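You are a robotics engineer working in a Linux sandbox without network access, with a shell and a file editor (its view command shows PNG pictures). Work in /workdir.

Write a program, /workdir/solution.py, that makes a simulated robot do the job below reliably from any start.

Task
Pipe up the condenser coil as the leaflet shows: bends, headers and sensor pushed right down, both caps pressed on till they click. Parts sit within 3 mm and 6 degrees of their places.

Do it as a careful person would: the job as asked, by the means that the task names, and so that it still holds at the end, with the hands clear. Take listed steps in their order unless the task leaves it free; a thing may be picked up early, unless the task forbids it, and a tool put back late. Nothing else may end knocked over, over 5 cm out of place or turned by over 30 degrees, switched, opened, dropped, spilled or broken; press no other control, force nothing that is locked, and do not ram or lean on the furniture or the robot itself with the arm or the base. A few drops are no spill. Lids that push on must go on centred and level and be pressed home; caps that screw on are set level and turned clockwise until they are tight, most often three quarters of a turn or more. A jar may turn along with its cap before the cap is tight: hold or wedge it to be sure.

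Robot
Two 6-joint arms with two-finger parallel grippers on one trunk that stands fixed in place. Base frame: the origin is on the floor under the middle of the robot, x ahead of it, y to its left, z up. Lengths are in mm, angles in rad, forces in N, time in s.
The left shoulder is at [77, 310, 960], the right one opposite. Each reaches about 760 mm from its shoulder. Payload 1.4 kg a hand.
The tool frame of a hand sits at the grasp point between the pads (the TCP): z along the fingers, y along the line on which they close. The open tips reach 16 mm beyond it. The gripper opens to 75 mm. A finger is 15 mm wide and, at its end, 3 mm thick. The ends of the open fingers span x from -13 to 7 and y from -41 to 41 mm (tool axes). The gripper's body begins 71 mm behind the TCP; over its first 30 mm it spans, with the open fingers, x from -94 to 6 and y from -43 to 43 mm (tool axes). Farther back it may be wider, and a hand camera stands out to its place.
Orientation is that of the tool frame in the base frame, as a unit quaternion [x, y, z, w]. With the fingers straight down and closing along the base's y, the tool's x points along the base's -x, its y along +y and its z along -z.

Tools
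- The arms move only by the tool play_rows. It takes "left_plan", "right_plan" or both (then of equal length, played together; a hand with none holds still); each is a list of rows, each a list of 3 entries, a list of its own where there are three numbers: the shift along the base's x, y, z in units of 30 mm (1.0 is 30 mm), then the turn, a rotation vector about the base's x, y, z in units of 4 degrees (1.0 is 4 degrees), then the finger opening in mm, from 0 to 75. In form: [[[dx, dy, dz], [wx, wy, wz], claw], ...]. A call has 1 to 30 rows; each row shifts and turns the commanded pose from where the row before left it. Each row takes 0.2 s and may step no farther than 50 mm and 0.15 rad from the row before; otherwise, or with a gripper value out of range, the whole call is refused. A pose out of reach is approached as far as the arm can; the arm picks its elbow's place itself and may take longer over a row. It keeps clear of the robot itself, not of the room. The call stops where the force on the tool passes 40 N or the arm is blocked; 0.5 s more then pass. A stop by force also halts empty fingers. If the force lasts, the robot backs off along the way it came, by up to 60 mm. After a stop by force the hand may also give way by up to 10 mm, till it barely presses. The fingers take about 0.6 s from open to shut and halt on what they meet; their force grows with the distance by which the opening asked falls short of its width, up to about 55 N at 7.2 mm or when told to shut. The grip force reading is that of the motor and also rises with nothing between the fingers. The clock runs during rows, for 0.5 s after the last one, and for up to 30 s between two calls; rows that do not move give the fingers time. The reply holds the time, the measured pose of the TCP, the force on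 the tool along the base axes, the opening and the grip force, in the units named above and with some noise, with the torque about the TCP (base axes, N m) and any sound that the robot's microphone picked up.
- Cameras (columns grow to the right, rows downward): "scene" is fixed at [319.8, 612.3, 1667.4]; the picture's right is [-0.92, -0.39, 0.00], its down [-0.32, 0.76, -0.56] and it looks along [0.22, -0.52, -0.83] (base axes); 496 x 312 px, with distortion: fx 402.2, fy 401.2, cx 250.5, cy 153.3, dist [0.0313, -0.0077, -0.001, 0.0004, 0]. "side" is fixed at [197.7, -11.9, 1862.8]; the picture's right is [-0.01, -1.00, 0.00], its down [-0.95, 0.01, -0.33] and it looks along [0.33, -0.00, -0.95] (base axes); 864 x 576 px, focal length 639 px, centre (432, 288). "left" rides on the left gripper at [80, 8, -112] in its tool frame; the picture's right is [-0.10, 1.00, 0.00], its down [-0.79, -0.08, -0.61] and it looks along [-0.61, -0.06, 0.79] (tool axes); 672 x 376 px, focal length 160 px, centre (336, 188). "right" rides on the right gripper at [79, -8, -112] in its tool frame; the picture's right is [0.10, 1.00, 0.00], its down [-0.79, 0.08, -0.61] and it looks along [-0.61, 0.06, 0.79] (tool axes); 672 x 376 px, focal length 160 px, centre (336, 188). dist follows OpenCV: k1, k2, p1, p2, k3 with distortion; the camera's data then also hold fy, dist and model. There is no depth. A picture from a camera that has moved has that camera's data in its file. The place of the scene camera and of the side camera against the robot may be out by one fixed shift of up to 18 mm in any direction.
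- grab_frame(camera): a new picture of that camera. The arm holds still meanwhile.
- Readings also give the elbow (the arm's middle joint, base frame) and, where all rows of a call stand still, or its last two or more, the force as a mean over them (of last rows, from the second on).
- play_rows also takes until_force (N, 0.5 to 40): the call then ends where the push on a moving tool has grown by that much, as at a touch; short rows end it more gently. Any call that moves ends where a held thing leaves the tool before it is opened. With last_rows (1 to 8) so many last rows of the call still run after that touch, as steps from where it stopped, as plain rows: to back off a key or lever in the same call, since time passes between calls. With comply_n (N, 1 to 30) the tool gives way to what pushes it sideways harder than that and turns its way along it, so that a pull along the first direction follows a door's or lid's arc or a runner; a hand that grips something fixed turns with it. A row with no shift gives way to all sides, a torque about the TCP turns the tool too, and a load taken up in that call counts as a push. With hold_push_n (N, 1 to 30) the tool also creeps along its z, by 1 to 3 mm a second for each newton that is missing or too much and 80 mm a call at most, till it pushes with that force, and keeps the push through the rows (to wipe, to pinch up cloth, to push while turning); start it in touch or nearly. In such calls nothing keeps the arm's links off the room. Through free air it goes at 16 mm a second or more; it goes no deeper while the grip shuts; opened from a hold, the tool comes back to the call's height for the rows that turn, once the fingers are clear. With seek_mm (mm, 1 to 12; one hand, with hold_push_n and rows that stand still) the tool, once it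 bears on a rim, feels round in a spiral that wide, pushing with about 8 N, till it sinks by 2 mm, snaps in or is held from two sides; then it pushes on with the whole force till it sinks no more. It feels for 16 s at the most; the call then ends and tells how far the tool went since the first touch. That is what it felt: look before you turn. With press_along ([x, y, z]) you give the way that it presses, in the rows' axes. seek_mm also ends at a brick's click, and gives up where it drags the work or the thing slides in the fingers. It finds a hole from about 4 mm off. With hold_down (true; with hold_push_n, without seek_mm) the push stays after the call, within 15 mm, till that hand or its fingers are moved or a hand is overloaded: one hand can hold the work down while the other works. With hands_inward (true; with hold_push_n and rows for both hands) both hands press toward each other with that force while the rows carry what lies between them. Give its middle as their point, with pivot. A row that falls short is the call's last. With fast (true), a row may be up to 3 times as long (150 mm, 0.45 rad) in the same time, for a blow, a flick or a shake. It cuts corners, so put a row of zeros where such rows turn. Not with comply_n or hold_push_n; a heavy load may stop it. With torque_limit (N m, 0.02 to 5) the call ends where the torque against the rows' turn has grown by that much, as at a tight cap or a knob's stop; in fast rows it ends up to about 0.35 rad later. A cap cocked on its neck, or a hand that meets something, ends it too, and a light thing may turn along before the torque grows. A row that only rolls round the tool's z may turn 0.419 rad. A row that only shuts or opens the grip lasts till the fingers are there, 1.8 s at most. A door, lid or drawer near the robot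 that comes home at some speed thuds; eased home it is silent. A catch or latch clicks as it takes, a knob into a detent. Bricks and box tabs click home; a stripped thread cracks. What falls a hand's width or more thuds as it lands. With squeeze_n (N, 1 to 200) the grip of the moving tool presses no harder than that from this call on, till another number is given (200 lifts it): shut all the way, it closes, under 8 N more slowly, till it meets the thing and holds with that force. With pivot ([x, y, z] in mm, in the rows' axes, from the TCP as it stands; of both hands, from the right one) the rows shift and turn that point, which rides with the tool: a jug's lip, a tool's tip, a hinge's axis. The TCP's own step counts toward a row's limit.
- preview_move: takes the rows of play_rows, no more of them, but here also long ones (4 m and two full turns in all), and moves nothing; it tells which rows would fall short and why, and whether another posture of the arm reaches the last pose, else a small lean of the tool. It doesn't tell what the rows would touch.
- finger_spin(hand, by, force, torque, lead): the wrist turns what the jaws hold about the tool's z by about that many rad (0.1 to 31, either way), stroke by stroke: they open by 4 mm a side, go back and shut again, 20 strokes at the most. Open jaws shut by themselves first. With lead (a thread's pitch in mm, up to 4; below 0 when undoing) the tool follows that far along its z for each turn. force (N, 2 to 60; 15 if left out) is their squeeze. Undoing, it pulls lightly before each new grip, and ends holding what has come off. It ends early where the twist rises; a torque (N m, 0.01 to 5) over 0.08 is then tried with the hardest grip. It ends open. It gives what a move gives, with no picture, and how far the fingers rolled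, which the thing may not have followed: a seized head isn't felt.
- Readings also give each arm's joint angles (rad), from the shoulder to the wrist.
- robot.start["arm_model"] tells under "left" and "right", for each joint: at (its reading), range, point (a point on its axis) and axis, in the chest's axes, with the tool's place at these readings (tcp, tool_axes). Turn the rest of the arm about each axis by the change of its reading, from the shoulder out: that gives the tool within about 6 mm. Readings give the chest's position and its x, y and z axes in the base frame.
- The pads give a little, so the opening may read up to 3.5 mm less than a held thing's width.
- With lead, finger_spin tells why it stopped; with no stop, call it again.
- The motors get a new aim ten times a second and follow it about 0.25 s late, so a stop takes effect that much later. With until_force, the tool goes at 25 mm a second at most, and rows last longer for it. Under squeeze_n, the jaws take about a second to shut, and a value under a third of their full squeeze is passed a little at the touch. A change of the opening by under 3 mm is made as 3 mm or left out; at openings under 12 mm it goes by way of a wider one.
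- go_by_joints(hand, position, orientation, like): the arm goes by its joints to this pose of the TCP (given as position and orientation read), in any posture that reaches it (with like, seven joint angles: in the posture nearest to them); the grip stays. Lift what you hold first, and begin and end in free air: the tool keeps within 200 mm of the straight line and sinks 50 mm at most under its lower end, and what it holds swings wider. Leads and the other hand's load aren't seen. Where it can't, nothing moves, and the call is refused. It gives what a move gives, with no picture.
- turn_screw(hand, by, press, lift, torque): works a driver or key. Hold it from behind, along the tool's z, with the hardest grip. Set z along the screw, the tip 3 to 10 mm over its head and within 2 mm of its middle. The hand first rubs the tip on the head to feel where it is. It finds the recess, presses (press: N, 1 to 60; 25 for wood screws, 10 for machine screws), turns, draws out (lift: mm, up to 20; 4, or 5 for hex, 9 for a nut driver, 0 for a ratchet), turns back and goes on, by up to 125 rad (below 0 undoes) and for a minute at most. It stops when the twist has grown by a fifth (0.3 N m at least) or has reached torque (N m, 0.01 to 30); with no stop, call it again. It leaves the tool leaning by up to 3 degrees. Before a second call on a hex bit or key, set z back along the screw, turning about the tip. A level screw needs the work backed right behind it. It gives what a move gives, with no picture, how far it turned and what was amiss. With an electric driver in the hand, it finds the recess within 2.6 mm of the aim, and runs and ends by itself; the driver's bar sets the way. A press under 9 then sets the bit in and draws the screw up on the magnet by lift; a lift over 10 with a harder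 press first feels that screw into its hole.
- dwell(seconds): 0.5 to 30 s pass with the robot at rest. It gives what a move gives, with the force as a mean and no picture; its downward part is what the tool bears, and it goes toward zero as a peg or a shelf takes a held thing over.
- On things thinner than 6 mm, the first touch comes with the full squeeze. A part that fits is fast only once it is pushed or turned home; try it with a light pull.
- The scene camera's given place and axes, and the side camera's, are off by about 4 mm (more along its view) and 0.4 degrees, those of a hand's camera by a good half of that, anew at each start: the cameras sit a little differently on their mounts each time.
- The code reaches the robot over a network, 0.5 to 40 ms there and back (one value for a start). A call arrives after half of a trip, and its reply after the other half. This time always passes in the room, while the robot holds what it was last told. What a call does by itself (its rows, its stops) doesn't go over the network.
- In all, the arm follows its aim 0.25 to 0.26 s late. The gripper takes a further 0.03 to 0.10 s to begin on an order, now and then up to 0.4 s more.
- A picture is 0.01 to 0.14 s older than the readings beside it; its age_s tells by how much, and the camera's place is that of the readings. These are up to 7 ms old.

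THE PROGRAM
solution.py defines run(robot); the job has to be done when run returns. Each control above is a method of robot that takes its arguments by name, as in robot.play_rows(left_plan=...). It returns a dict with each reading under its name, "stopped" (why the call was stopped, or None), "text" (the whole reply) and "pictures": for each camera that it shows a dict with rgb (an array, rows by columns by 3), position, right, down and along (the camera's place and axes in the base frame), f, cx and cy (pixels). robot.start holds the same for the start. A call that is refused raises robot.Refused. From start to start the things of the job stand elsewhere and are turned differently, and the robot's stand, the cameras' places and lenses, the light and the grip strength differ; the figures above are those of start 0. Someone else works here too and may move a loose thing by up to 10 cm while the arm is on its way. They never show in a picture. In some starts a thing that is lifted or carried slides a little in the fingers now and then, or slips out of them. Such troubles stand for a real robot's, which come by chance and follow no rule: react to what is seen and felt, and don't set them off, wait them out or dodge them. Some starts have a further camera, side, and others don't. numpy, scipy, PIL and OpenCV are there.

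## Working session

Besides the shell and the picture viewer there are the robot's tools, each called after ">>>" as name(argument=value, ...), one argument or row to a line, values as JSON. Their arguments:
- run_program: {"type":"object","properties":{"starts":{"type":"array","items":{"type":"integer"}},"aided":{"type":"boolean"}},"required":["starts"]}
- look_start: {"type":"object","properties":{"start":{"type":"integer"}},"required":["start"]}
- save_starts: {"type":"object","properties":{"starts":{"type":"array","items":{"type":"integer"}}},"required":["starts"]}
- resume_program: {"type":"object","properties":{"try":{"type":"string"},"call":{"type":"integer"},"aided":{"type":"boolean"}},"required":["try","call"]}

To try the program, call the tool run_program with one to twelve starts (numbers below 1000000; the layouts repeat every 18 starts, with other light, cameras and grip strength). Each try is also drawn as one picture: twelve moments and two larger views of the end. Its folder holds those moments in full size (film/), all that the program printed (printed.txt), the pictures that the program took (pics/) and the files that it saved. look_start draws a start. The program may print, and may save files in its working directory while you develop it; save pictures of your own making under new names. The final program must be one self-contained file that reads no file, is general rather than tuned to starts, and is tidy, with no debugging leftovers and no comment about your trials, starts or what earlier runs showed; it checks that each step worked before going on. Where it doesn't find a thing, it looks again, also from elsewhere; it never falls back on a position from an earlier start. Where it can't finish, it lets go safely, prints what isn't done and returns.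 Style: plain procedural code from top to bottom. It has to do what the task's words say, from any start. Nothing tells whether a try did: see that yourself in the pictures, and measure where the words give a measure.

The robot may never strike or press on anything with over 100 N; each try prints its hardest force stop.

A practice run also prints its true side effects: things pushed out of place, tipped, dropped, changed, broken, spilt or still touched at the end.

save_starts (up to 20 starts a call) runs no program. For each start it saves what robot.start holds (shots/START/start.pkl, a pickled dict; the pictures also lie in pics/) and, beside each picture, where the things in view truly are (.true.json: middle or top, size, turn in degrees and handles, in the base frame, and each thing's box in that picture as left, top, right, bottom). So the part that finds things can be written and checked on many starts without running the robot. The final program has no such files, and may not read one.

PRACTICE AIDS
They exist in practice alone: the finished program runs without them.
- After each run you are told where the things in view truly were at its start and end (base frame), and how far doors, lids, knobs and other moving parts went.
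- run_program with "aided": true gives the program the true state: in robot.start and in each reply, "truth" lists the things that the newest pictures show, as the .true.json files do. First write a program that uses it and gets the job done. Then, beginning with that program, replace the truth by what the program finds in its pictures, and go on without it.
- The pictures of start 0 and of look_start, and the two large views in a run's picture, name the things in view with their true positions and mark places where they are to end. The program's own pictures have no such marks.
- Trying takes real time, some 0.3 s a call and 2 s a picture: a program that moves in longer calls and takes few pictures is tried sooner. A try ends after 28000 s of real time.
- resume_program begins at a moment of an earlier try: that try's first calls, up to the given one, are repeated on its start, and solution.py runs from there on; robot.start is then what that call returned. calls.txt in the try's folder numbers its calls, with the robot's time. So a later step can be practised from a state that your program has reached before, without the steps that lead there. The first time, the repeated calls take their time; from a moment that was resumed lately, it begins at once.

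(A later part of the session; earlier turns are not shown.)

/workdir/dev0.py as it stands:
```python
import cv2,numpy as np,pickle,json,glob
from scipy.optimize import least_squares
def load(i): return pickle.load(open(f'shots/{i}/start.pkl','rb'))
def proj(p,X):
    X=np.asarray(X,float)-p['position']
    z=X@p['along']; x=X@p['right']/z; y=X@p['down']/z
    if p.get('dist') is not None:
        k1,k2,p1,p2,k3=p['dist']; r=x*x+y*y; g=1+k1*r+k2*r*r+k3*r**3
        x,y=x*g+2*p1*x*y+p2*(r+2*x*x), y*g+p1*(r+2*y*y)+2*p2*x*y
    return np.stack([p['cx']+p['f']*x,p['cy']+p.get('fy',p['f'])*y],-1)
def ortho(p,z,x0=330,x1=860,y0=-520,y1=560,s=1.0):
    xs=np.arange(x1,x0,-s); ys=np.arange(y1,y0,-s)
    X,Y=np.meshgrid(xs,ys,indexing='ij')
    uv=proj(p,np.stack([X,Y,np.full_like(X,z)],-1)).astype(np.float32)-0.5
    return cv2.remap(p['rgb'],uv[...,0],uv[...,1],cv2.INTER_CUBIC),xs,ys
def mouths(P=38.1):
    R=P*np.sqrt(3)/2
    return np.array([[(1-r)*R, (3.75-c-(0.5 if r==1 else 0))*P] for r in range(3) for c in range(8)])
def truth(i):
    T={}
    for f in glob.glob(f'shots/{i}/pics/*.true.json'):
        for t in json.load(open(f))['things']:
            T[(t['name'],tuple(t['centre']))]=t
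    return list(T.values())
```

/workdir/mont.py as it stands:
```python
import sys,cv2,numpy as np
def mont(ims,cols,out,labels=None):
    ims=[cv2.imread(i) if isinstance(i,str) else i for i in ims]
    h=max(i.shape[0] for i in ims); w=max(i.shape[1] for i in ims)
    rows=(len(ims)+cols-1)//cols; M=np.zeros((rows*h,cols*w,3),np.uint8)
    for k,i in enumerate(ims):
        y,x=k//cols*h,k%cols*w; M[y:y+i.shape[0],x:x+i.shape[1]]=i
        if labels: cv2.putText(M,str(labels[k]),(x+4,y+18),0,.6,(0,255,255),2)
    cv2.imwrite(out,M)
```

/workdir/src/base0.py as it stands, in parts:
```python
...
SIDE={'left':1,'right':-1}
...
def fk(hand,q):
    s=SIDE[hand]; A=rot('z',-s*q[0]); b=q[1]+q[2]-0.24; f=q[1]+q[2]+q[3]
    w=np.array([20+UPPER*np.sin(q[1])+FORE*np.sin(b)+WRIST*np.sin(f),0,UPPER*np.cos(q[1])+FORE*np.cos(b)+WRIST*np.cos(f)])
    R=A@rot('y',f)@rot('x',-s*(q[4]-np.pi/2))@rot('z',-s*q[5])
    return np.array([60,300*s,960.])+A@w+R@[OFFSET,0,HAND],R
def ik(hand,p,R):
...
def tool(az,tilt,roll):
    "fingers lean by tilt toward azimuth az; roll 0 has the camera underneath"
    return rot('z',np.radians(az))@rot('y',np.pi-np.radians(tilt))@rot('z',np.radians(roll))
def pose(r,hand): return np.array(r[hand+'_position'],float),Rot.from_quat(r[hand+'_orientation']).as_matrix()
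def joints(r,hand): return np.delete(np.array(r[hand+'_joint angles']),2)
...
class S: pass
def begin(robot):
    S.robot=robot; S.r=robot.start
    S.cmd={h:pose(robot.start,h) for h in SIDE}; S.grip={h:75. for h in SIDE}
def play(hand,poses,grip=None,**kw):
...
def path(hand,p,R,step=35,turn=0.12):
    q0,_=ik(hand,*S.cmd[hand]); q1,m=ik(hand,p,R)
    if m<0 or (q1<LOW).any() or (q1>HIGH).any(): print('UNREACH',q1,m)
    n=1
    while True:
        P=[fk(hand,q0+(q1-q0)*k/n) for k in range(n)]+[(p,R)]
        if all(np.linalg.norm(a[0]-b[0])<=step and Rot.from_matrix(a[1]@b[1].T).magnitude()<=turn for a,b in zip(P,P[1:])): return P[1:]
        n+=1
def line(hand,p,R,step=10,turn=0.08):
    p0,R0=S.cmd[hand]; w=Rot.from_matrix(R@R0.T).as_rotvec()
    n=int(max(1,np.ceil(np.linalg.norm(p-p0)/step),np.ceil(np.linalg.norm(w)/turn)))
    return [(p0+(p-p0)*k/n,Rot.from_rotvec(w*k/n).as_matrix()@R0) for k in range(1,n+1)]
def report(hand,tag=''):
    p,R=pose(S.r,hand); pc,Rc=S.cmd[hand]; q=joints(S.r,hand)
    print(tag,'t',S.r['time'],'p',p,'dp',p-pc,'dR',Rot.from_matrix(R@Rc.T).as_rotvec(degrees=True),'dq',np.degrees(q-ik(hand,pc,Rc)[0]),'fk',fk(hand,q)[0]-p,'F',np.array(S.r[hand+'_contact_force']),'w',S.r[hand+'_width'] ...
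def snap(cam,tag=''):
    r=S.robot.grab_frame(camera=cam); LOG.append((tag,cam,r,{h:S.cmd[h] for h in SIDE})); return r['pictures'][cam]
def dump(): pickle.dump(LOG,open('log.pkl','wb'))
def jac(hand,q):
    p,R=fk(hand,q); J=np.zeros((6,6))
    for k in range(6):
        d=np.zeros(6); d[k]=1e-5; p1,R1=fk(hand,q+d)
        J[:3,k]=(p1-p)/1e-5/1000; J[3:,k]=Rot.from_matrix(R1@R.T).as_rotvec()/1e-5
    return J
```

View /workdir/v/a.png

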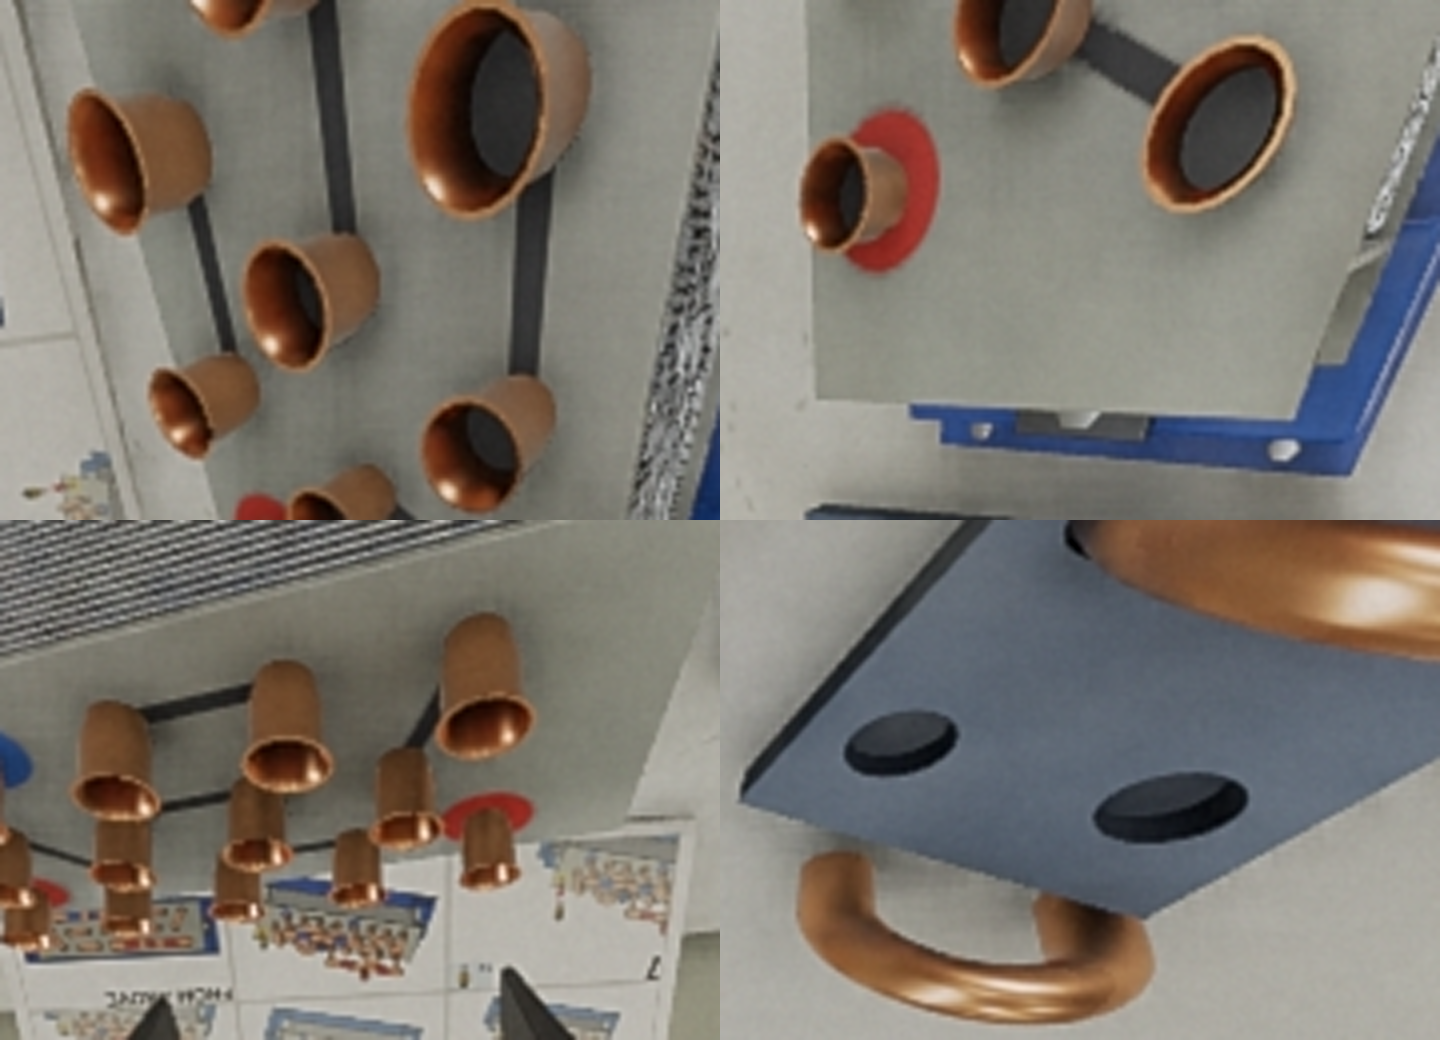

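```bash
cd /workdir; cat > src/vis0.py <<'E'
from scipy.ndimage import map_coordinates
def frame(R=np.eye(3),p=(0,0,0)):
    T=np.eye(4); T[:3,:3]=R; T[:3,3]=p; return T
def inv(T): return frame(T[:3,:3].T,-T[:3,:3].T@T[:3,3])
def carry(T,X): return np.asarray(X,float)@T[:3,:3].T+T[:3,3]
def twist(v): return frame(Rot.from_rotvec(v[3:]).as_matrix(),v[:3])
def untwist(T): return np.r_[T[:3,3],Rot.from_matrix(T[:3,:3]).as_rotvec()]
def view(pic):
    U,_,V=np.linalg.svd(np.array([pic['right'],pic['down'],pic['along']]).T)
    return dict(T=frame(U@V,pic['position']),f=np.array([pic['f'],pic.get('fy',pic['f'])]),c=np.array([pic['cx'],pic['cy']])-0.5,dist=pic.get('dist'),rgb=pic['rgb'].astype(np.float32))
def pixels(v,X):
    x=X[...,:2]/np.maximum(X[...,2:],1.0)
    if v['dist'] is not None:
        k1,k2,p1,p2,k3=v['dist']; r=np.minimum((x*x).sum(-1),2); a,b=x[...,0],x[...,1]; g=1+k1*r+k2*r*r+k3*r**3
        x=np.stack([a*g+2*p1*a*b+p2*(r+2*a*a),b*g+p1*(r+2*b*b)+2*p2*a*b],-1)
    return x*v['f']+v['c']
def ring(c,r,axis=(0,0,1),n=28):
    a=np.array(axis,float); a/=np.linalg.norm(a); u=np.cross(a,[0,1,0] if abs(a[1])<.9 else [1,0,0]); u/=np.linalg.norm(u)
    t=np.arange(n)*2*np.pi/n
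    return np.array(c,float)+r*1.004*(np.outer(np.cos(t),u)+np.outer(np.sin(t),np.cross(a,u)))
def turned(x,y,profile,kind):
    return [(kind,np.vstack([ring((x,y,z0),r0),ring((x,y,z1),r1)])) for (z0,r0),(z1,r1) in zip(profile,profile[1:]) if z0!=z1]
def rod(a,b,r,kind):
    d=np.subtract(b,a); return [(kind,np.vstack([ring(a,r,d),ring(b,r,d)]))]
def bend_model(P=38.1,r=6.35,H=43.):
    zc=H-P/2-r; out=rod((-P/2,0,0),(-P/2,0,zc),r,1)+rod((P/2,0,0),(P/2,0,zc),r,1)
    t=np.linspace(0,np.pi,13); R=[ring((P/2*np.cos(a),0,zc+P/2*np.sin(a)),r,(-np.sin(a),0,np.cos(a))) for a in t]
    return out+[(1,np.vstack([a,b])) for a,b in zip(R,R[1:])]
def features(rgb):
    R,G,B=rgb.transpose(2,0,1); s=R+G+B+30
    return {1:np.clip((R-B)/s,-.05,.35)*300}
def outline(v,items,K=3,gap=1.3):
    "items: list of (pieces, object->camera). returns contour samples per item"
    h,w=v['rgb'].shape[:2]; lab=np.zeros((h*K,w*K),np.uint8); P=[]
    for i,(pieces,T) in enumerate(items):
        for kind,X in pieces:
            C=carry(T,X)
            if C[:,2].min()<15: continue
            uv=pixels(v,C); lo,hi=uv.min(0),uv.max(0)
            if hi[0]<0 or hi[1]<0 or lo[0]>w or lo[1]>h: continue
            k=cv2.convexHull(uv.astype(np.float32),returnPoints=False)[:,0]
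            P.append((np.linalg.norm(C.mean(0)),i,kind,X[k],uv[k]))
    P.sort(key=lambda a:-a[0])
    for _,i,kind,X,uv in P: cv2.fillConvexPoly(lab,np.round(((uv+.5)*K-.5)*16).astype(np.int32),kind+16*i,cv2.LINE_8,4)
    out=[]
    for _,i,kind,X,uv in P:
        e=np.roll(uv,-1,0)-uv; L=np.hypot(*e.T)+1e-9; s=np.r_[0,np.cumsum(L)]
        t=np.arange(.5,s[-1],1.0); k=np.searchsorted(s,t)-1; a=((t-s[k])/L[k])[:,None]
        out.append(np.c_[X[k]*(1-a)+np.roll(X,-1,0)[k]*a,uv[k]+e[k]*a,e[k,1]/L[k],-e[k,0]/L[k],np.full(len(k),kind),np.full(len(k),i)])
    if not out: return np.zeros((0,9)),lab
    o=np.vstack(out); uv,n=o[:,3:5],o[:,5:7]
    ok=(uv[:,0]>4)&(uv[:,0]<w-5)&(uv[:,1]>4)&(uv[:,1]<h-5); o=o[ok]; uv,n=o[:,3:5],o[:,5:7]
    def at(d):
        q=((uv+d*n+.5)*K).astype(int); return lab[q[:,1],q[:,0]]
    me=o[:,7]+16*o[:,8]
    ok=(at(-.6)==me)&(at(.7)%16!=o[:,7])&(at(2*gap)%16!=o[:,7])&(at(gap)%16!=o[:,7])
    return o[ok],lab
def edges(F,o,reach):
    d=np.arange(-reach-1,reach+1.01,.5); P=o[:,None,3:5]+d[None,:,None]*o[:,None,5:7]
    prof=np.zeros(P.shape[:2],np.float32)
    for k in F:
        m=o[:,7]==k
        if m.any(): prof[m]=cv2.remap(F[k],P[m,:,0].astype(np.float32),P[m,:,1].astype(np.float32),cv2.INTER_CUBIC)
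    g=prof[:,:-2]-prof[:,2:]; d=d[1:-1]
    k=np.argmax(g[:,1:-1]*np.exp(-.5*(d[1:-1]/reach)**2),1)+1; i=np.arange(len(o))
    a,b,c=g[i,k-1],g[i,k],g[i,k+1]
    return d[k]+.25*np.clip((a-c)/np.minimum(a-2*b+c,-1e-6),-2,2),b
def draw(v,o,s=3,box=None,off=None):
    im=cv2.resize(v['rgb'][...,::-1].astype(np.uint8),None,fx=s,fy=s,interpolation=cv2.INTER_CUBIC)
    for k,(u,w) in enumerate(o[:,3:5]): cv2.circle(im,(int((u+.5)*s),int((w+.5)*s)),0,(0,255,0) if off is None or off[k] else (255,0,255),-1)
    if box: im=im[box[1]*s:box[3]*s,box[0]*s:box[2]*s]
    return im
def mouths(P=38.1):
    R=P*np.sqrt(3)/2
    return np.array([[(1-r)*R, (3.75-c-(0.5 if r==1 else 0))*P] for r in range(3) for c in range(8)])
E
cat > t1.py <<'E'
exec(open('src/base0.py').read()); exec(open('src/vis0.py').read())
from mont import *
L=pickle.load(open('runs/003_start0/log.pkl','rb'))
prof=[(0,8.5),(-3,7.5),(-14,7.5),(-18,6.4)]
M=sum([turned(x,y,prof,1) for x,y in mouths()],[])
ims=[]
for tag,cam,r,cmd in L[2:8]:
    v=view(r['pictures'][cam]); T=inv(v['T'])@frame(p=(651.6,62.3,851))
    o,_=outline(v,[(M,T)]); ims.append(draw(v,o,2,(150,0,480,200)))
mont(ims,2,'v/a.png')
E
python3 t1.py; python3 -c "
from dev0 import *
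for i in range(0,18,3): print([ (p['f'],p.get('dist'),p['rgb'].shape) for c,p in load(i)['pictures'].items() if c in ('left','right')])"
```

```text
[(160.5, None, (376, 672, 3)), (160.5, None, (376, 672, 3))]
[(160.5, None, (376, 672, 3)), (160.5, None, (376, 672, 3))]
[(160.5, None, (376, 672, 3)), (160.5, None, (376, 672, 3))]
[(160.5, None, (376, 672, 3)), (160.5, None, (376, 672, 3))]
[(160.5, None, (376, 672, 3)), (160.5, None, (376, 672, 3))]
[(160.5, None, (376, 672, 3)), (160.5, None, (376, 672, 3))]
```

View /workdir/v/a.png

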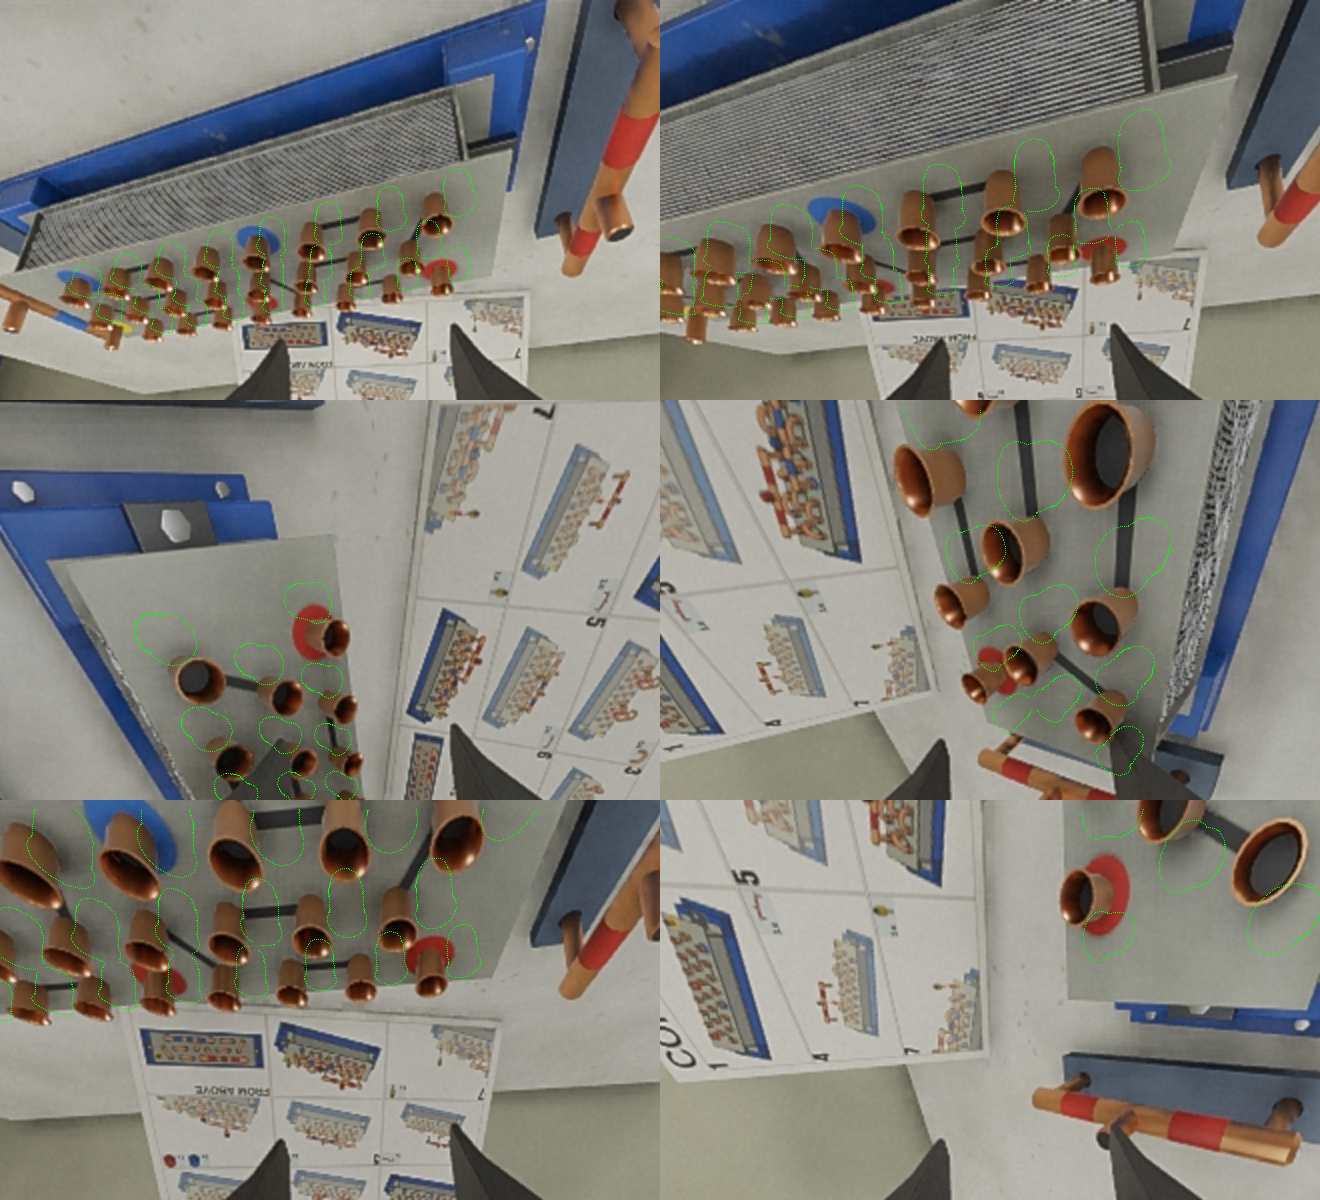

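```bash
cd /workdir; cat >> src/vis0.py <<'E'
def rows_for(v,T,o):
    "d(normal px)/d(twist in object frame)"
    X=o[:,:3]; C=carry(T,X); n=o[:,5:7]*v['f']
    g=np.c_[n/C[:,2:],-(n*C[:,:2]).sum(1)/C[:,2]**2]@T[:3,:3]
    return np.c_[g,np.cross(X,g)]
def fit(v,M,T,reaches=(4,3,2,1.5,1.5),extra=()):
    F=v.setdefault('F',features(v['rgb']))
    for reach in reaches:
        o,_=outline(v,[(M,T)]+list(extra)); o=o[o[:,8]==0]
        d,g=edges(F,o,reach); J=np.c_[rows_for(v,T,o),np.ones(len(o))]; x=np.zeros(7)
        w0=np.clip((g-4)/12,0,1)
        for k in range(5):
            w=w0/(1+((d-J@x)/(reach/5))**2)
            x=np.linalg.solve(J.T@(J*w[:,None])+np.diag([.01]*3+[100]*3+[reach**2*20]),J.T@(w*d))
        T=T@twist(x[:6])
    res=d-J@x; inl=(abs(res)<.6)&(g>8)
    return T,dict(o=o,res=res,inl=inl,score=inl.mean(),bias=x[6],rms=res[inl].std(),g=g)
def coarse(v,M,T,span=24,step=3,top=5):
    F=v.setdefault('F',features(v['rgb']))[1]; o,_=outline(v,[(M,T)]); o=o[::max(1,len(o)//250)]
    B=cv2.GaussianBlur(F,(0,0),1.6); gx=cv2.Sobel(B,cv2.CV_32F,1,0)/8; gy=cv2.Sobel(B,cv2.CV_32F,0,1)/8
    a=np.arange(-span,span+.1,step); D=np.stack(np.meshgrid(a,a,a),-1).reshape(-1,3)
    uv=pixels(v,carry(T,o[None,:,:3]+D[:,None])).astype(np.float32)
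    s=-(cv2.remap(gx,uv,None,1)*o[:,5]+cv2.remap(gy,uv,None,1)*o[:,6]); s=np.clip(s,-5,5).mean(1)
    out=[]
    for k in np.argsort(-s):
        if all(np.linalg.norm(D[k]-d)>2.5*step for d in out): out.append(D[k])
        if len(out)==top: break
    return [T@frame(p=d) for d in out]
E
cat > t1.py <<'E'
exec(open('src/base0.py').read()); exec(open('src/vis0.py').read())
from mont import *
L=pickle.load(open('runs/003_start0/log.pkl','rb'))
prof=[(0,8.5),(-3,7.5),(-14,7.5),(-18,6.4)]
M=sum([turned(x,y,prof,1) for x,y in mouths()],[])
ims=[];Ts=[]
for tag,cam,r,cmd in L[2:9]:
    v=view(r['pictures'][cam]); W=frame(p=(651.6,62.3,851)); T0=inv(v['T'])@W
    t=time.time()
    c=[fit(v,M,T,(5,4,4,3,3,2,2,1.5,1.5,1.5)) for T in coarse(v,M,T0)]
    T,s=max(c,key=lambda a:a[1]['score']); Ts.append((v,T))
    E=W@inv(T); print(tag,[round(a[1]['score'],2) for a in c],round(s['bias'],2),round(s['rms'],2),'cam err',E[:3,3]-v['T'][:3,3],Rot.from_matrix(E[:3,:3]@v['T'][:3,:3].T).as_rotvec(degrees=True),round(time.time()-t,1))
    ims.append(draw(v,s['o'],3,(220,0,460,160),s['inl']))
pickle.dump(Ts,open('v/Ts.pkl','wb'))
mont([ims[k] for k in (1,3,4,5)],2,'v/a.png')
E
python3 t1.py
```

```text
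c [np.float64(0.81), np.float64(0.81), np.float64(0.8), np.float64(0.69), np.float64(0.69)] -0.67 0.25 cam err [-3.45 13.   -2.3 ] [-0.39  1.21  0.49] 0.8
d [np.float64(0.68), np.float64(0.68), np.float64(0.57), np.float64(0.57), np.float64(0.68)] -0.6 0.27 cam err [-2.86 14.58 -1.91] [-0.56  1.49  0.33] 0.8
e [np.float64(0.58), np.float64(0.58), np.float64(0.58), np.float64(0.47), np.float64(0.47)] -0.56 0.29 cam err [-0.6  16.68 -6.34] [-0.87  0.99  0.42] 0.8
f [np.float64(0.48), np.float64(0.58), np.float64(0.48), np.float64(0.59), np.float64(0.59)] -0.33 0.27 cam err [-1.56 21.65 -5.09] [-0.28  1.67  0.88] 0.6
g [np.float64(0.64), np.float64(0.58), np.float64(0.64), np.float64(0.58), np.float64(0.64)] -0.52 0.32 cam err [-2.42 16.49 -3.14] [-0.65  1.    0.62] 0.9
h [np.float64(0.56), np.float64(0.55), np.float64(0.55), np.float64(0.35), np.float64(0.65)] -0.03 0.27 cam err [43.58 -1.68 11.49] [ 5.84 19.69  0.39] 0.5
i [np.float64(0.59), np.float64(0.59), np.float64(0.59), np.float64(0.54), np.float64(0.54)] -0.34 0.28 cam err [-3.58 13.95 -2.65] [-1.22  0.67  0.73] 0.9
```

View /workdir/v/a.png

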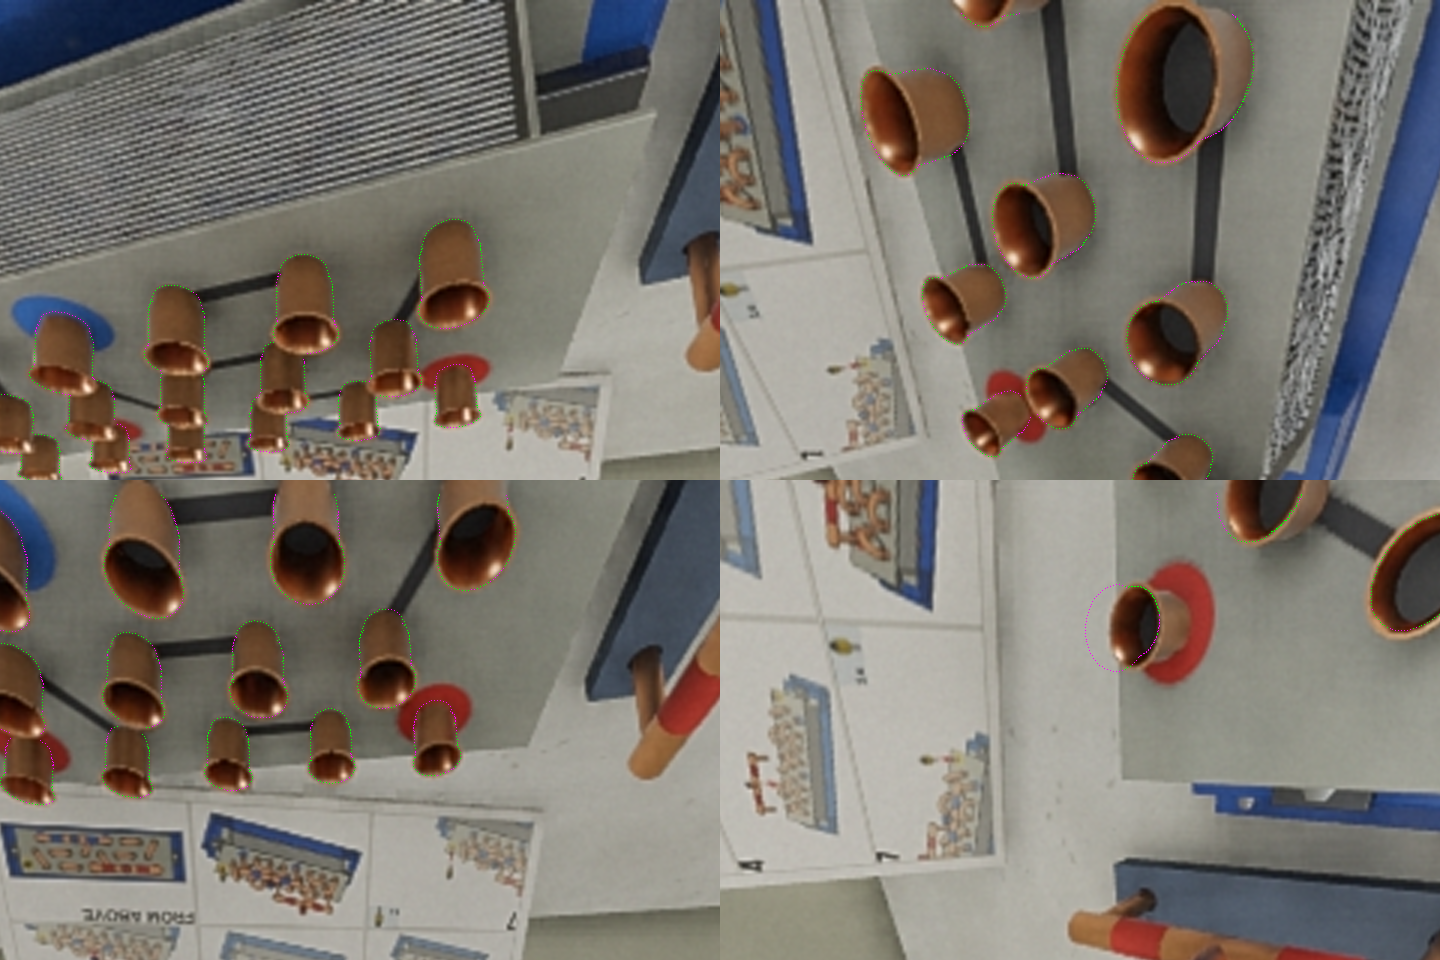

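```bash
cd /workdir; cat > t2.py <<'E'
exec(open('src/base0.py').read()); exec(open('src/vis0.py').read())
from mont import *
Ts=pickle.load(open('v/Ts.pkl','rb'))
prof=[(0,8.5),(-3,7.5),(-14,7.5),(-18,6.4)]
M=sum([turned(x,y,prof,1) for x,y in mouths()],[])
v,T=Ts[1]
o,_=outline(v,[(M,T)])
C=carry(T,o[:,:3]); m=(o[:,2]<-5)&(o[:,2]>-12)&(C[:,2]<125)
d=np.arange(-4,4.1,.5)
for sgn in (1,-1):
  mm=m&(o[:,5]*sgn>0)
  P=o[mm][:,None,3:5]+d[None,:,None]*o[mm][:,None,5:7]
  p=cv2.remap(v['rgb'],P.astype(np.float32),None,cv2.INTER_CUBIC)
  print(np.median(p,0).T.round())
im=v['rgb'][55:125,320:400].astype(np.uint8)
y=cv2.cvtColor(im,cv2.COLOR_RGB2YCrCb)
up=lambda a:cv2.resize(a,None,fx=7,fy=7,interpolation=cv2.INTER_NEAREST)
g=lambda a:cv2.cvtColor(a,cv2.COLOR_GRAY2BGR)
mont([up(im[...,::-1]),up(g(y[...,0])),up(g(np.clip((y[...,1]-120.)*6,0,255).astype(np.uint8)))],3,'v/a.png')
E
python3 t2.py
```

```text
[[114. 112. 112. 111. 110. 110. 111. 113. 112. 108. 104. 102. 102. 104. 105. 106. 107.]
 [ 77.  77.  78.  79.  81.  84.  90.  96.  99. 100. 100. 100. 102. 104. 105. 105. 106.]
 [ 49.  50.  52.  54.  59.  63.  71.  79.  84.  87.  88.  88.  90.  92.  94.  93.  94.]]
[[110. 109. 107. 104. 102. 102. 106. 113.  97.  71.  46.  51.  64.  79.  87.  88.  89.]
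 [ 74.  75.  73.  73.  74.  75.  83.  94.  82.  61.  37.  44.  59.  75.  85.  86.  86.]
 [ 47.  47.  48.  48.  51.  55.  64.  77.  67.  48.  31.  38.  53.  68.  74.  76.  78.]]
```

View /workdir/v/a.png

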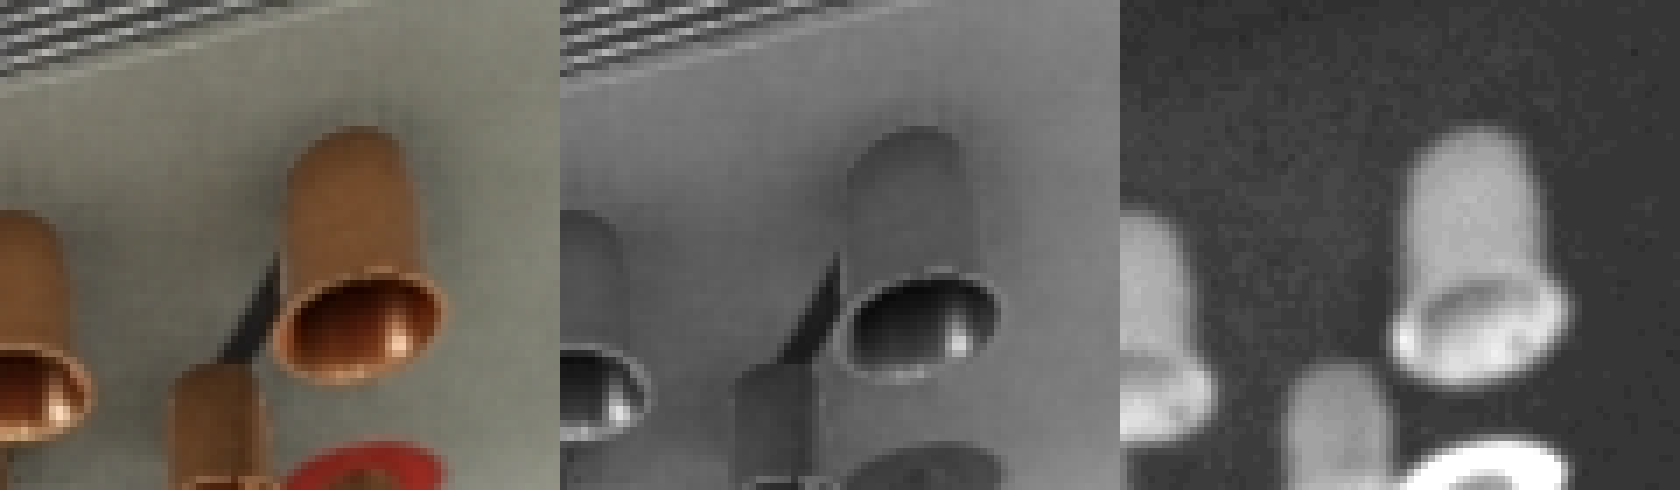

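```bash
cd /workdir; python3 - <<'E'
s=open('src/base0.py').read()
s=s.replace("LOG.append((tag,cam,r,{h:S.cmd[h] for h in SIDE}))","LOG.append((tag,cam,r,{h:S.cmd[h] for h in SIDE},{k:v for k,v in S.r.items() if k!='pictures'}))")
open('src/base0.py','w').write(s)
E
cat > src/e2.py <<'E'
def run(robot):
    begin(robot)
    def go(h,p,az,t,roll,tag,grip=None,pic=True):
        play(h,path(h,np.array(p,float),tool(az,t,roll)),grip); 
        if pic: report(h,tag); snap(h,tag)
    # parts seen by the right hand
    go('right',[520,-330,900],0,10,0,'sens0')
    go('right',[570,-306,800],0,35,0,'sens1')
    go('right',[570,-306,900],0,35,0,'',pic=False)
    go('right',[660,-330,900],0,40,0,'',pic=False)
    go('right',[690,-310,900],0,45,-90,'',pic=False)
    go('right',[700,-280,850],0,50,-100,'',pic=False) if 0 else None
    go('right',[690,-260,920],0,45,90,'hdr0',20)
    go('right',[690,-180,930],0,45,90,'hdr1')
    go('right',[690,-180,930],10,50,-90,'hdr2')
    go('right',[690,-110,930],10,55,-90,'hdr3')
    go('right',[690,-290,900],0,55,-90,'hdr4')
    go('right',[600,-300,950],0,30,0,'',pic=False)
    # left gripper seen by the right hand
    go('right',[400,-100,930],0,0,0,'',pic=False)
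    go('right',[400,-60,900],70,10,0,'',75,pic=False)
    for k,(roll,g) in enumerate([(0,75),(0,0),(60,0),(60,75),(-60,30),(-110,30)]):
        go('left',[400,60,930],0,0,roll,'',g,pic=False); play('left',[S.cmd['left']]*3); snap('right','g%d'%k)
    snap('side','g'); snap('scene','g')
    go('right',[300,-350,980],0,0,0,'',pic=False)
    # stiffness
    h='left'
    go(h,[450,420,850],0,40,0,'s',0)
    go(h,[450,420,775],0,40,0,'s',0)
    def rep(tag):
        report(h,tag); q=joints(S.r,h); tau=jac(h,q).T@np.r_[S.r[h+'_contact_force'],S.r[h+'_torque']]; print('    tau',tau,'K',tau/(q-ik(h,*S.cmd[h])[0]))
    for k in range(5):
        p,R=S.cmd[h]; play(h,line(h,p+[0,0,-8],R)+[(p+[0,0,-8],R)]*2); rep('dn')
    snap(h,'pressed')
    q0=joints(S.r,h); K=np.array([80,80,80,10,10,10.])
    for F in (5,10,15,20,25,30,35):
        q=q0+jac(h,q0).T@[0,0,-F,0,0,0]/K
        P=path(h,*fk(h,q),step=10,turn=.04); play(h,P+[P[-1]]*2); rep('F%d'%F)
        if S.r['stopped']: break
    snap(h,'pressed')
    P=path(h,*fk(h,q0),step=10,turn=.04); play(h,P); rep('off')
    go(h,[450,420,850],0,40,0,'s',0)
    go(h,[560,480,850],20,70,0,'cam',0)
    for k in range(12):
        p,R=S.cmd[h]; play(h,line(h,p+[0,0,-6],R)+[(p+[0,0,-6],R)]*2); report(h,'cam')
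    snap(h,'cam');snap('scene','cam')
    dump()
E
cat src/base0.py src/e2.py > solution.py; cat > mock.py <<'E'
import pickle,sys,numpy as np
import solution as s
class Rb:
    Refused=Exception
    def __init__(me): me.start=pickle.load(open('shots/0/start.pkl','rb'))
    def play_rows(me,**k):
        r=dict(me.start)
        for h in s.SIDE:
            p,R=s.S.cmd[h]; r[h+'_position']=p; r[h+'_orientation']=s.Rot.from_matrix(R).as_quat(); r[h+'_joint angles']=np.insert(s.ik(h,p,R)[0],2,0)
        return r
    def grab_frame(me,camera): return me.start
s.dump=lambda:0
s.run(Rb())
E
python3 mock.py 2>&1 | grep -A1 -E "UNREACH|Error" | cut -c1-100
```

```text
UNREACH [0.55 0.43 1.5  1.21 1.57 2.47] 98.42888720369501
s t 0.0 p [450. 420. 850.] dp [0. 0. 0.] dR [0. 0. 0.] dq [0. 0. 0. 0. 0. 0.] fk [0. 0. 0.] F [ 0.9 
```

```bash
cd /workdir; python3 - <<'E'
s=open('src/e2.py').read()
s=s.replace("go('right',[400,-100,930],0,0,0,'',pic=False)\n    go('right',[400,-60,900],70,10,0,'',75,pic=False)","go('right',[480,-60,930],20,50,0,'',0,pic=False)")
s=s.replace("(-110,30)","(-85,30)").replace("[400,60,930],0,0,roll","[430,90,870],0,0,roll")
open('src/e2.py','w').write(s)
E
cat src/base0.py src/e2.py > solution.py;python3 mock.py 2>&1 | grep -A1 -E "UNREACH|Error" | cut -c1-100
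```

```text
(no output)
```

>>> run_program(
  starts=[0],
)

```text
start 0: the program ran to its end; ended at 97 s after 75 calls; force stops 0; side effects: none; picture: runs/004_start0/film.png
truly, at the start (base frame, mm): copper coil bend middle [491.0, 237.0, 761.0], turned -173.0 degrees; copper coil bend middle [496.0, 159.0, 766.0], turned -7.0 degrees; copper coil bend middle [491.0, 118.0, 766.0], turned -7.0 degrees; copper coil bend middle [486.0, 76.0, 766.0], turned -7.0 degrees; copper coil bend middle [481.0, 34.0, 766.0], turned -7.0 degrees; copper coil bend middle [475.0, -7.0, 766.0], turned -7.0 degrees; copper coil bend middle [470.0, -49.0, 766.0], turned -7.0 degrees; copper coil bend middle [465.0, -91.0, 766.0], turned -7.0 degrees; copper coil bend middle [460.0, -132.0, 766.0], turned -7.0 degrees; copper coil bend middle [455.0, -174.0, 766.0], turned -7.0 degrees; inlet header middle [676.0, 309.0, 793.0], turned 4.0 degrees; outlet header middle [655.0, -204.0, 793.0], turned 0.0 degrees; yellow coil sensor middle [515.0, -306.0, 767.0], turned -168.0 degrees; red header cap middle [538.0, 388.0, 749.0], turned -148.0 degrees; blue header cap middle [776.0, -257.0, 749.0], turned -102.0 degrees
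truly, at the end (base frame, mm): copper coil bend middle [491.0, 237.0, 761.0], turned -173.0 degrees; copper coil bend middle [496.0, 159.0, 766.0], turned -7.0 degrees; copper coil bend middle [491.0, 118.0, 766.0], turned -7.0 degrees; copper coil bend middle [486.0, 76.0, 766.0], turned -7.0 degrees; copper coil bend middle [481.0, 34.0, 766.0], turned -7.0 degrees; copper coil bend middle [475.0, -7.0, 766.0], turned -7.0 degrees; copper coil bend middle [470.0, -49.0, 766.0], turned -7.0 degrees; copper coil bend middle [465.0, -91.0, 766.0], turned -7.0 degrees; copper coil bend middle [460.0, -132.0, 766.0], turned -7.0 degrees; copper coil bend middle [455.0, -174.0, 766.0], turned -7.0 degrees; inlet header middle [676.0, 309.0, 793.0], turned 4.0 degrees; outlet header middle [655.0, -204.0, 793.0], turned 0.0 degrees; yellow coil sensor middle [515.0, -306.0, 767.0], turned -168.0 degrees; red header cap middle [538.0, 388.0, 749.0], turned -148.0 degrees; blue header cap middle [776.0, -257.0, 749.0], turned -102.0 degrees; header holder block middle [676.0, 309.0, 747.0], turned -86.0 degrees
1.73 -0.06  2.04 -0.64]
s t 81.4 p [566.4 455.6 903.9] dp [116.4  35.6  53.9] dR [  5.74 -25.04  -1.23] dq [ -0.33   9.97  -9.37 -26.4   -3.44   1.81] fk [-0.3  -0.26 -0.39] F [ 0.4  0.1 -2.9] w 0.0
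cam t 83.2 p [677.4 517.9 917.5] dp [117.4  37.9  67.5] dR [ 14.92 -21.64   1.54] dq [  1.85  18.89 -27.66 -16.84   4.17  -6.57] fk [-0.15 -0.15  0.49] F [-2.5 -0.3  0.5] w 0.0
cam t 84.4 p [677.3 518.  912.7] dp [117.3  38.   68.7] dR [ 14.83 -21.66   1.48] dq [  1.85  18.69 -27.83 -16.41   4.17  -6.57] fk [-0.1  -0.26 -0.86] F [-2.3  0.   1.6] w 0.0
cam t 85.5 p [677.1 518.  906.3] dp [117.1  38.   68.3] dR [ 14.83 -21.66   1.48] dq [  1.85  18.36 -27.85 -16.06   4.17  -6.57] fk [-0.31 -0.4   0.06] F [-1.5 -1.1  2. ] w 0.0
cam t 86.7 p [676.2 517.9 899.1] dp [116.2  37.9  67.1] dR [ 14.8  -21.5    1.47] dq [  1.85  18.19 -27.84 -15.72   4.17  -6.57] fk [-0.07 -0.51 -0.12] F [-3.6 -0.8  2. ] w 0.0
cam t 87.8 p [677.  518.1 893.1] dp [117.   38.1  67.1] dR [ 14.8  -21.5    1.47] dq [  1.85  18.11 -28.32 -15.23   4.17  -6.57] fk [-0.03 -0.44  0.22] F [-2.8 -0.7  2. ] w 0.0
cam t 89.0 p [677.3 518.4 889.6] dp [117.3  38.4  69.6] dR [ 14.85 -21.65   1.63] dq [  1.74  17.68 -28.53 -14.64   4.05  -6.57] fk [-0.31  0.3  -0.29] F [-2.6 -1.   1.8] w 0.0
cam t 90.1 p [676.8 518.1 882.2] dp [116.8  38.1  68.2] dR [ 14.8  -21.5    1.47] dq [  1.85  17.58 -28.65 -14.36   4.17  -6.57] fk [ 0.23 -0.42  0.09] F [-2.8 -0.7  1.7] w 0.0
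cam t 91.3 p [677.7 518.1 876.9] dp [117.7  38.1  68.9] dR [ 14.81 -21.58   1.46] dq [  1.85  17.36 -28.97 -13.99   4.17  -6.57] fk [-0.12 -0.24  0.76] F [-2.4 -0.4  2.3] w 0.0
cam t 92.4 p [677.  517.9 869.8] dp [117.   37.9  67.8] dR [ 14.85 -21.41   1.36] dq [  1.85  17.23 -29.03 -13.52   4.05  -6.57] fk [ 0.17 -0.52 -0.15] F [-3.6 -0.4  1.8] w 0.0
cam t 93.6 p [676.9 517.8 863.3] dp [116.9  37.8  67.3] dR [ 14.8  -21.5    1.47] dq [  1.85  17.16 -29.22 -13.42   4.05  -6.57] fk [ 0.26 -0.43  0.35] F [-2.8  0.   2.3] w 0.0
cam t 94.7 p [677.7 518.2 858.6] dp [117.7  38.2  68.6] dR [ 14.81 -21.58   1.46] dq [  1.85  16.9  -29.56 -12.83   4.05  -6.57] fk [ 0.07 -0.63 -0.04] F [-2.5 -0.7  1.8] w 0.0
cam t 95.8 p [678.6 518.7 858.1] dp [118.6  38.7  74.1] dR [ 15.01 -22.12   1.56] dq [  1.85  16.29 -29.81 -12.55   4.17  -6.57] fk [ 0.06 -0.49 -0.04] F [-1.9 -0.2  1.8] w 0.0
cam t 97.0 p [680.4 519.3 860.1] dp [120.4  39.3  82.1] dR [ 15.39 -23.29   1.58] dq [  1.85  15.79 -30.31 -12.69   4.05  -6.57] fk [ 0.28 -0.79 -0.12] F [-4.4 -1.2  4.7] w 0.0
```

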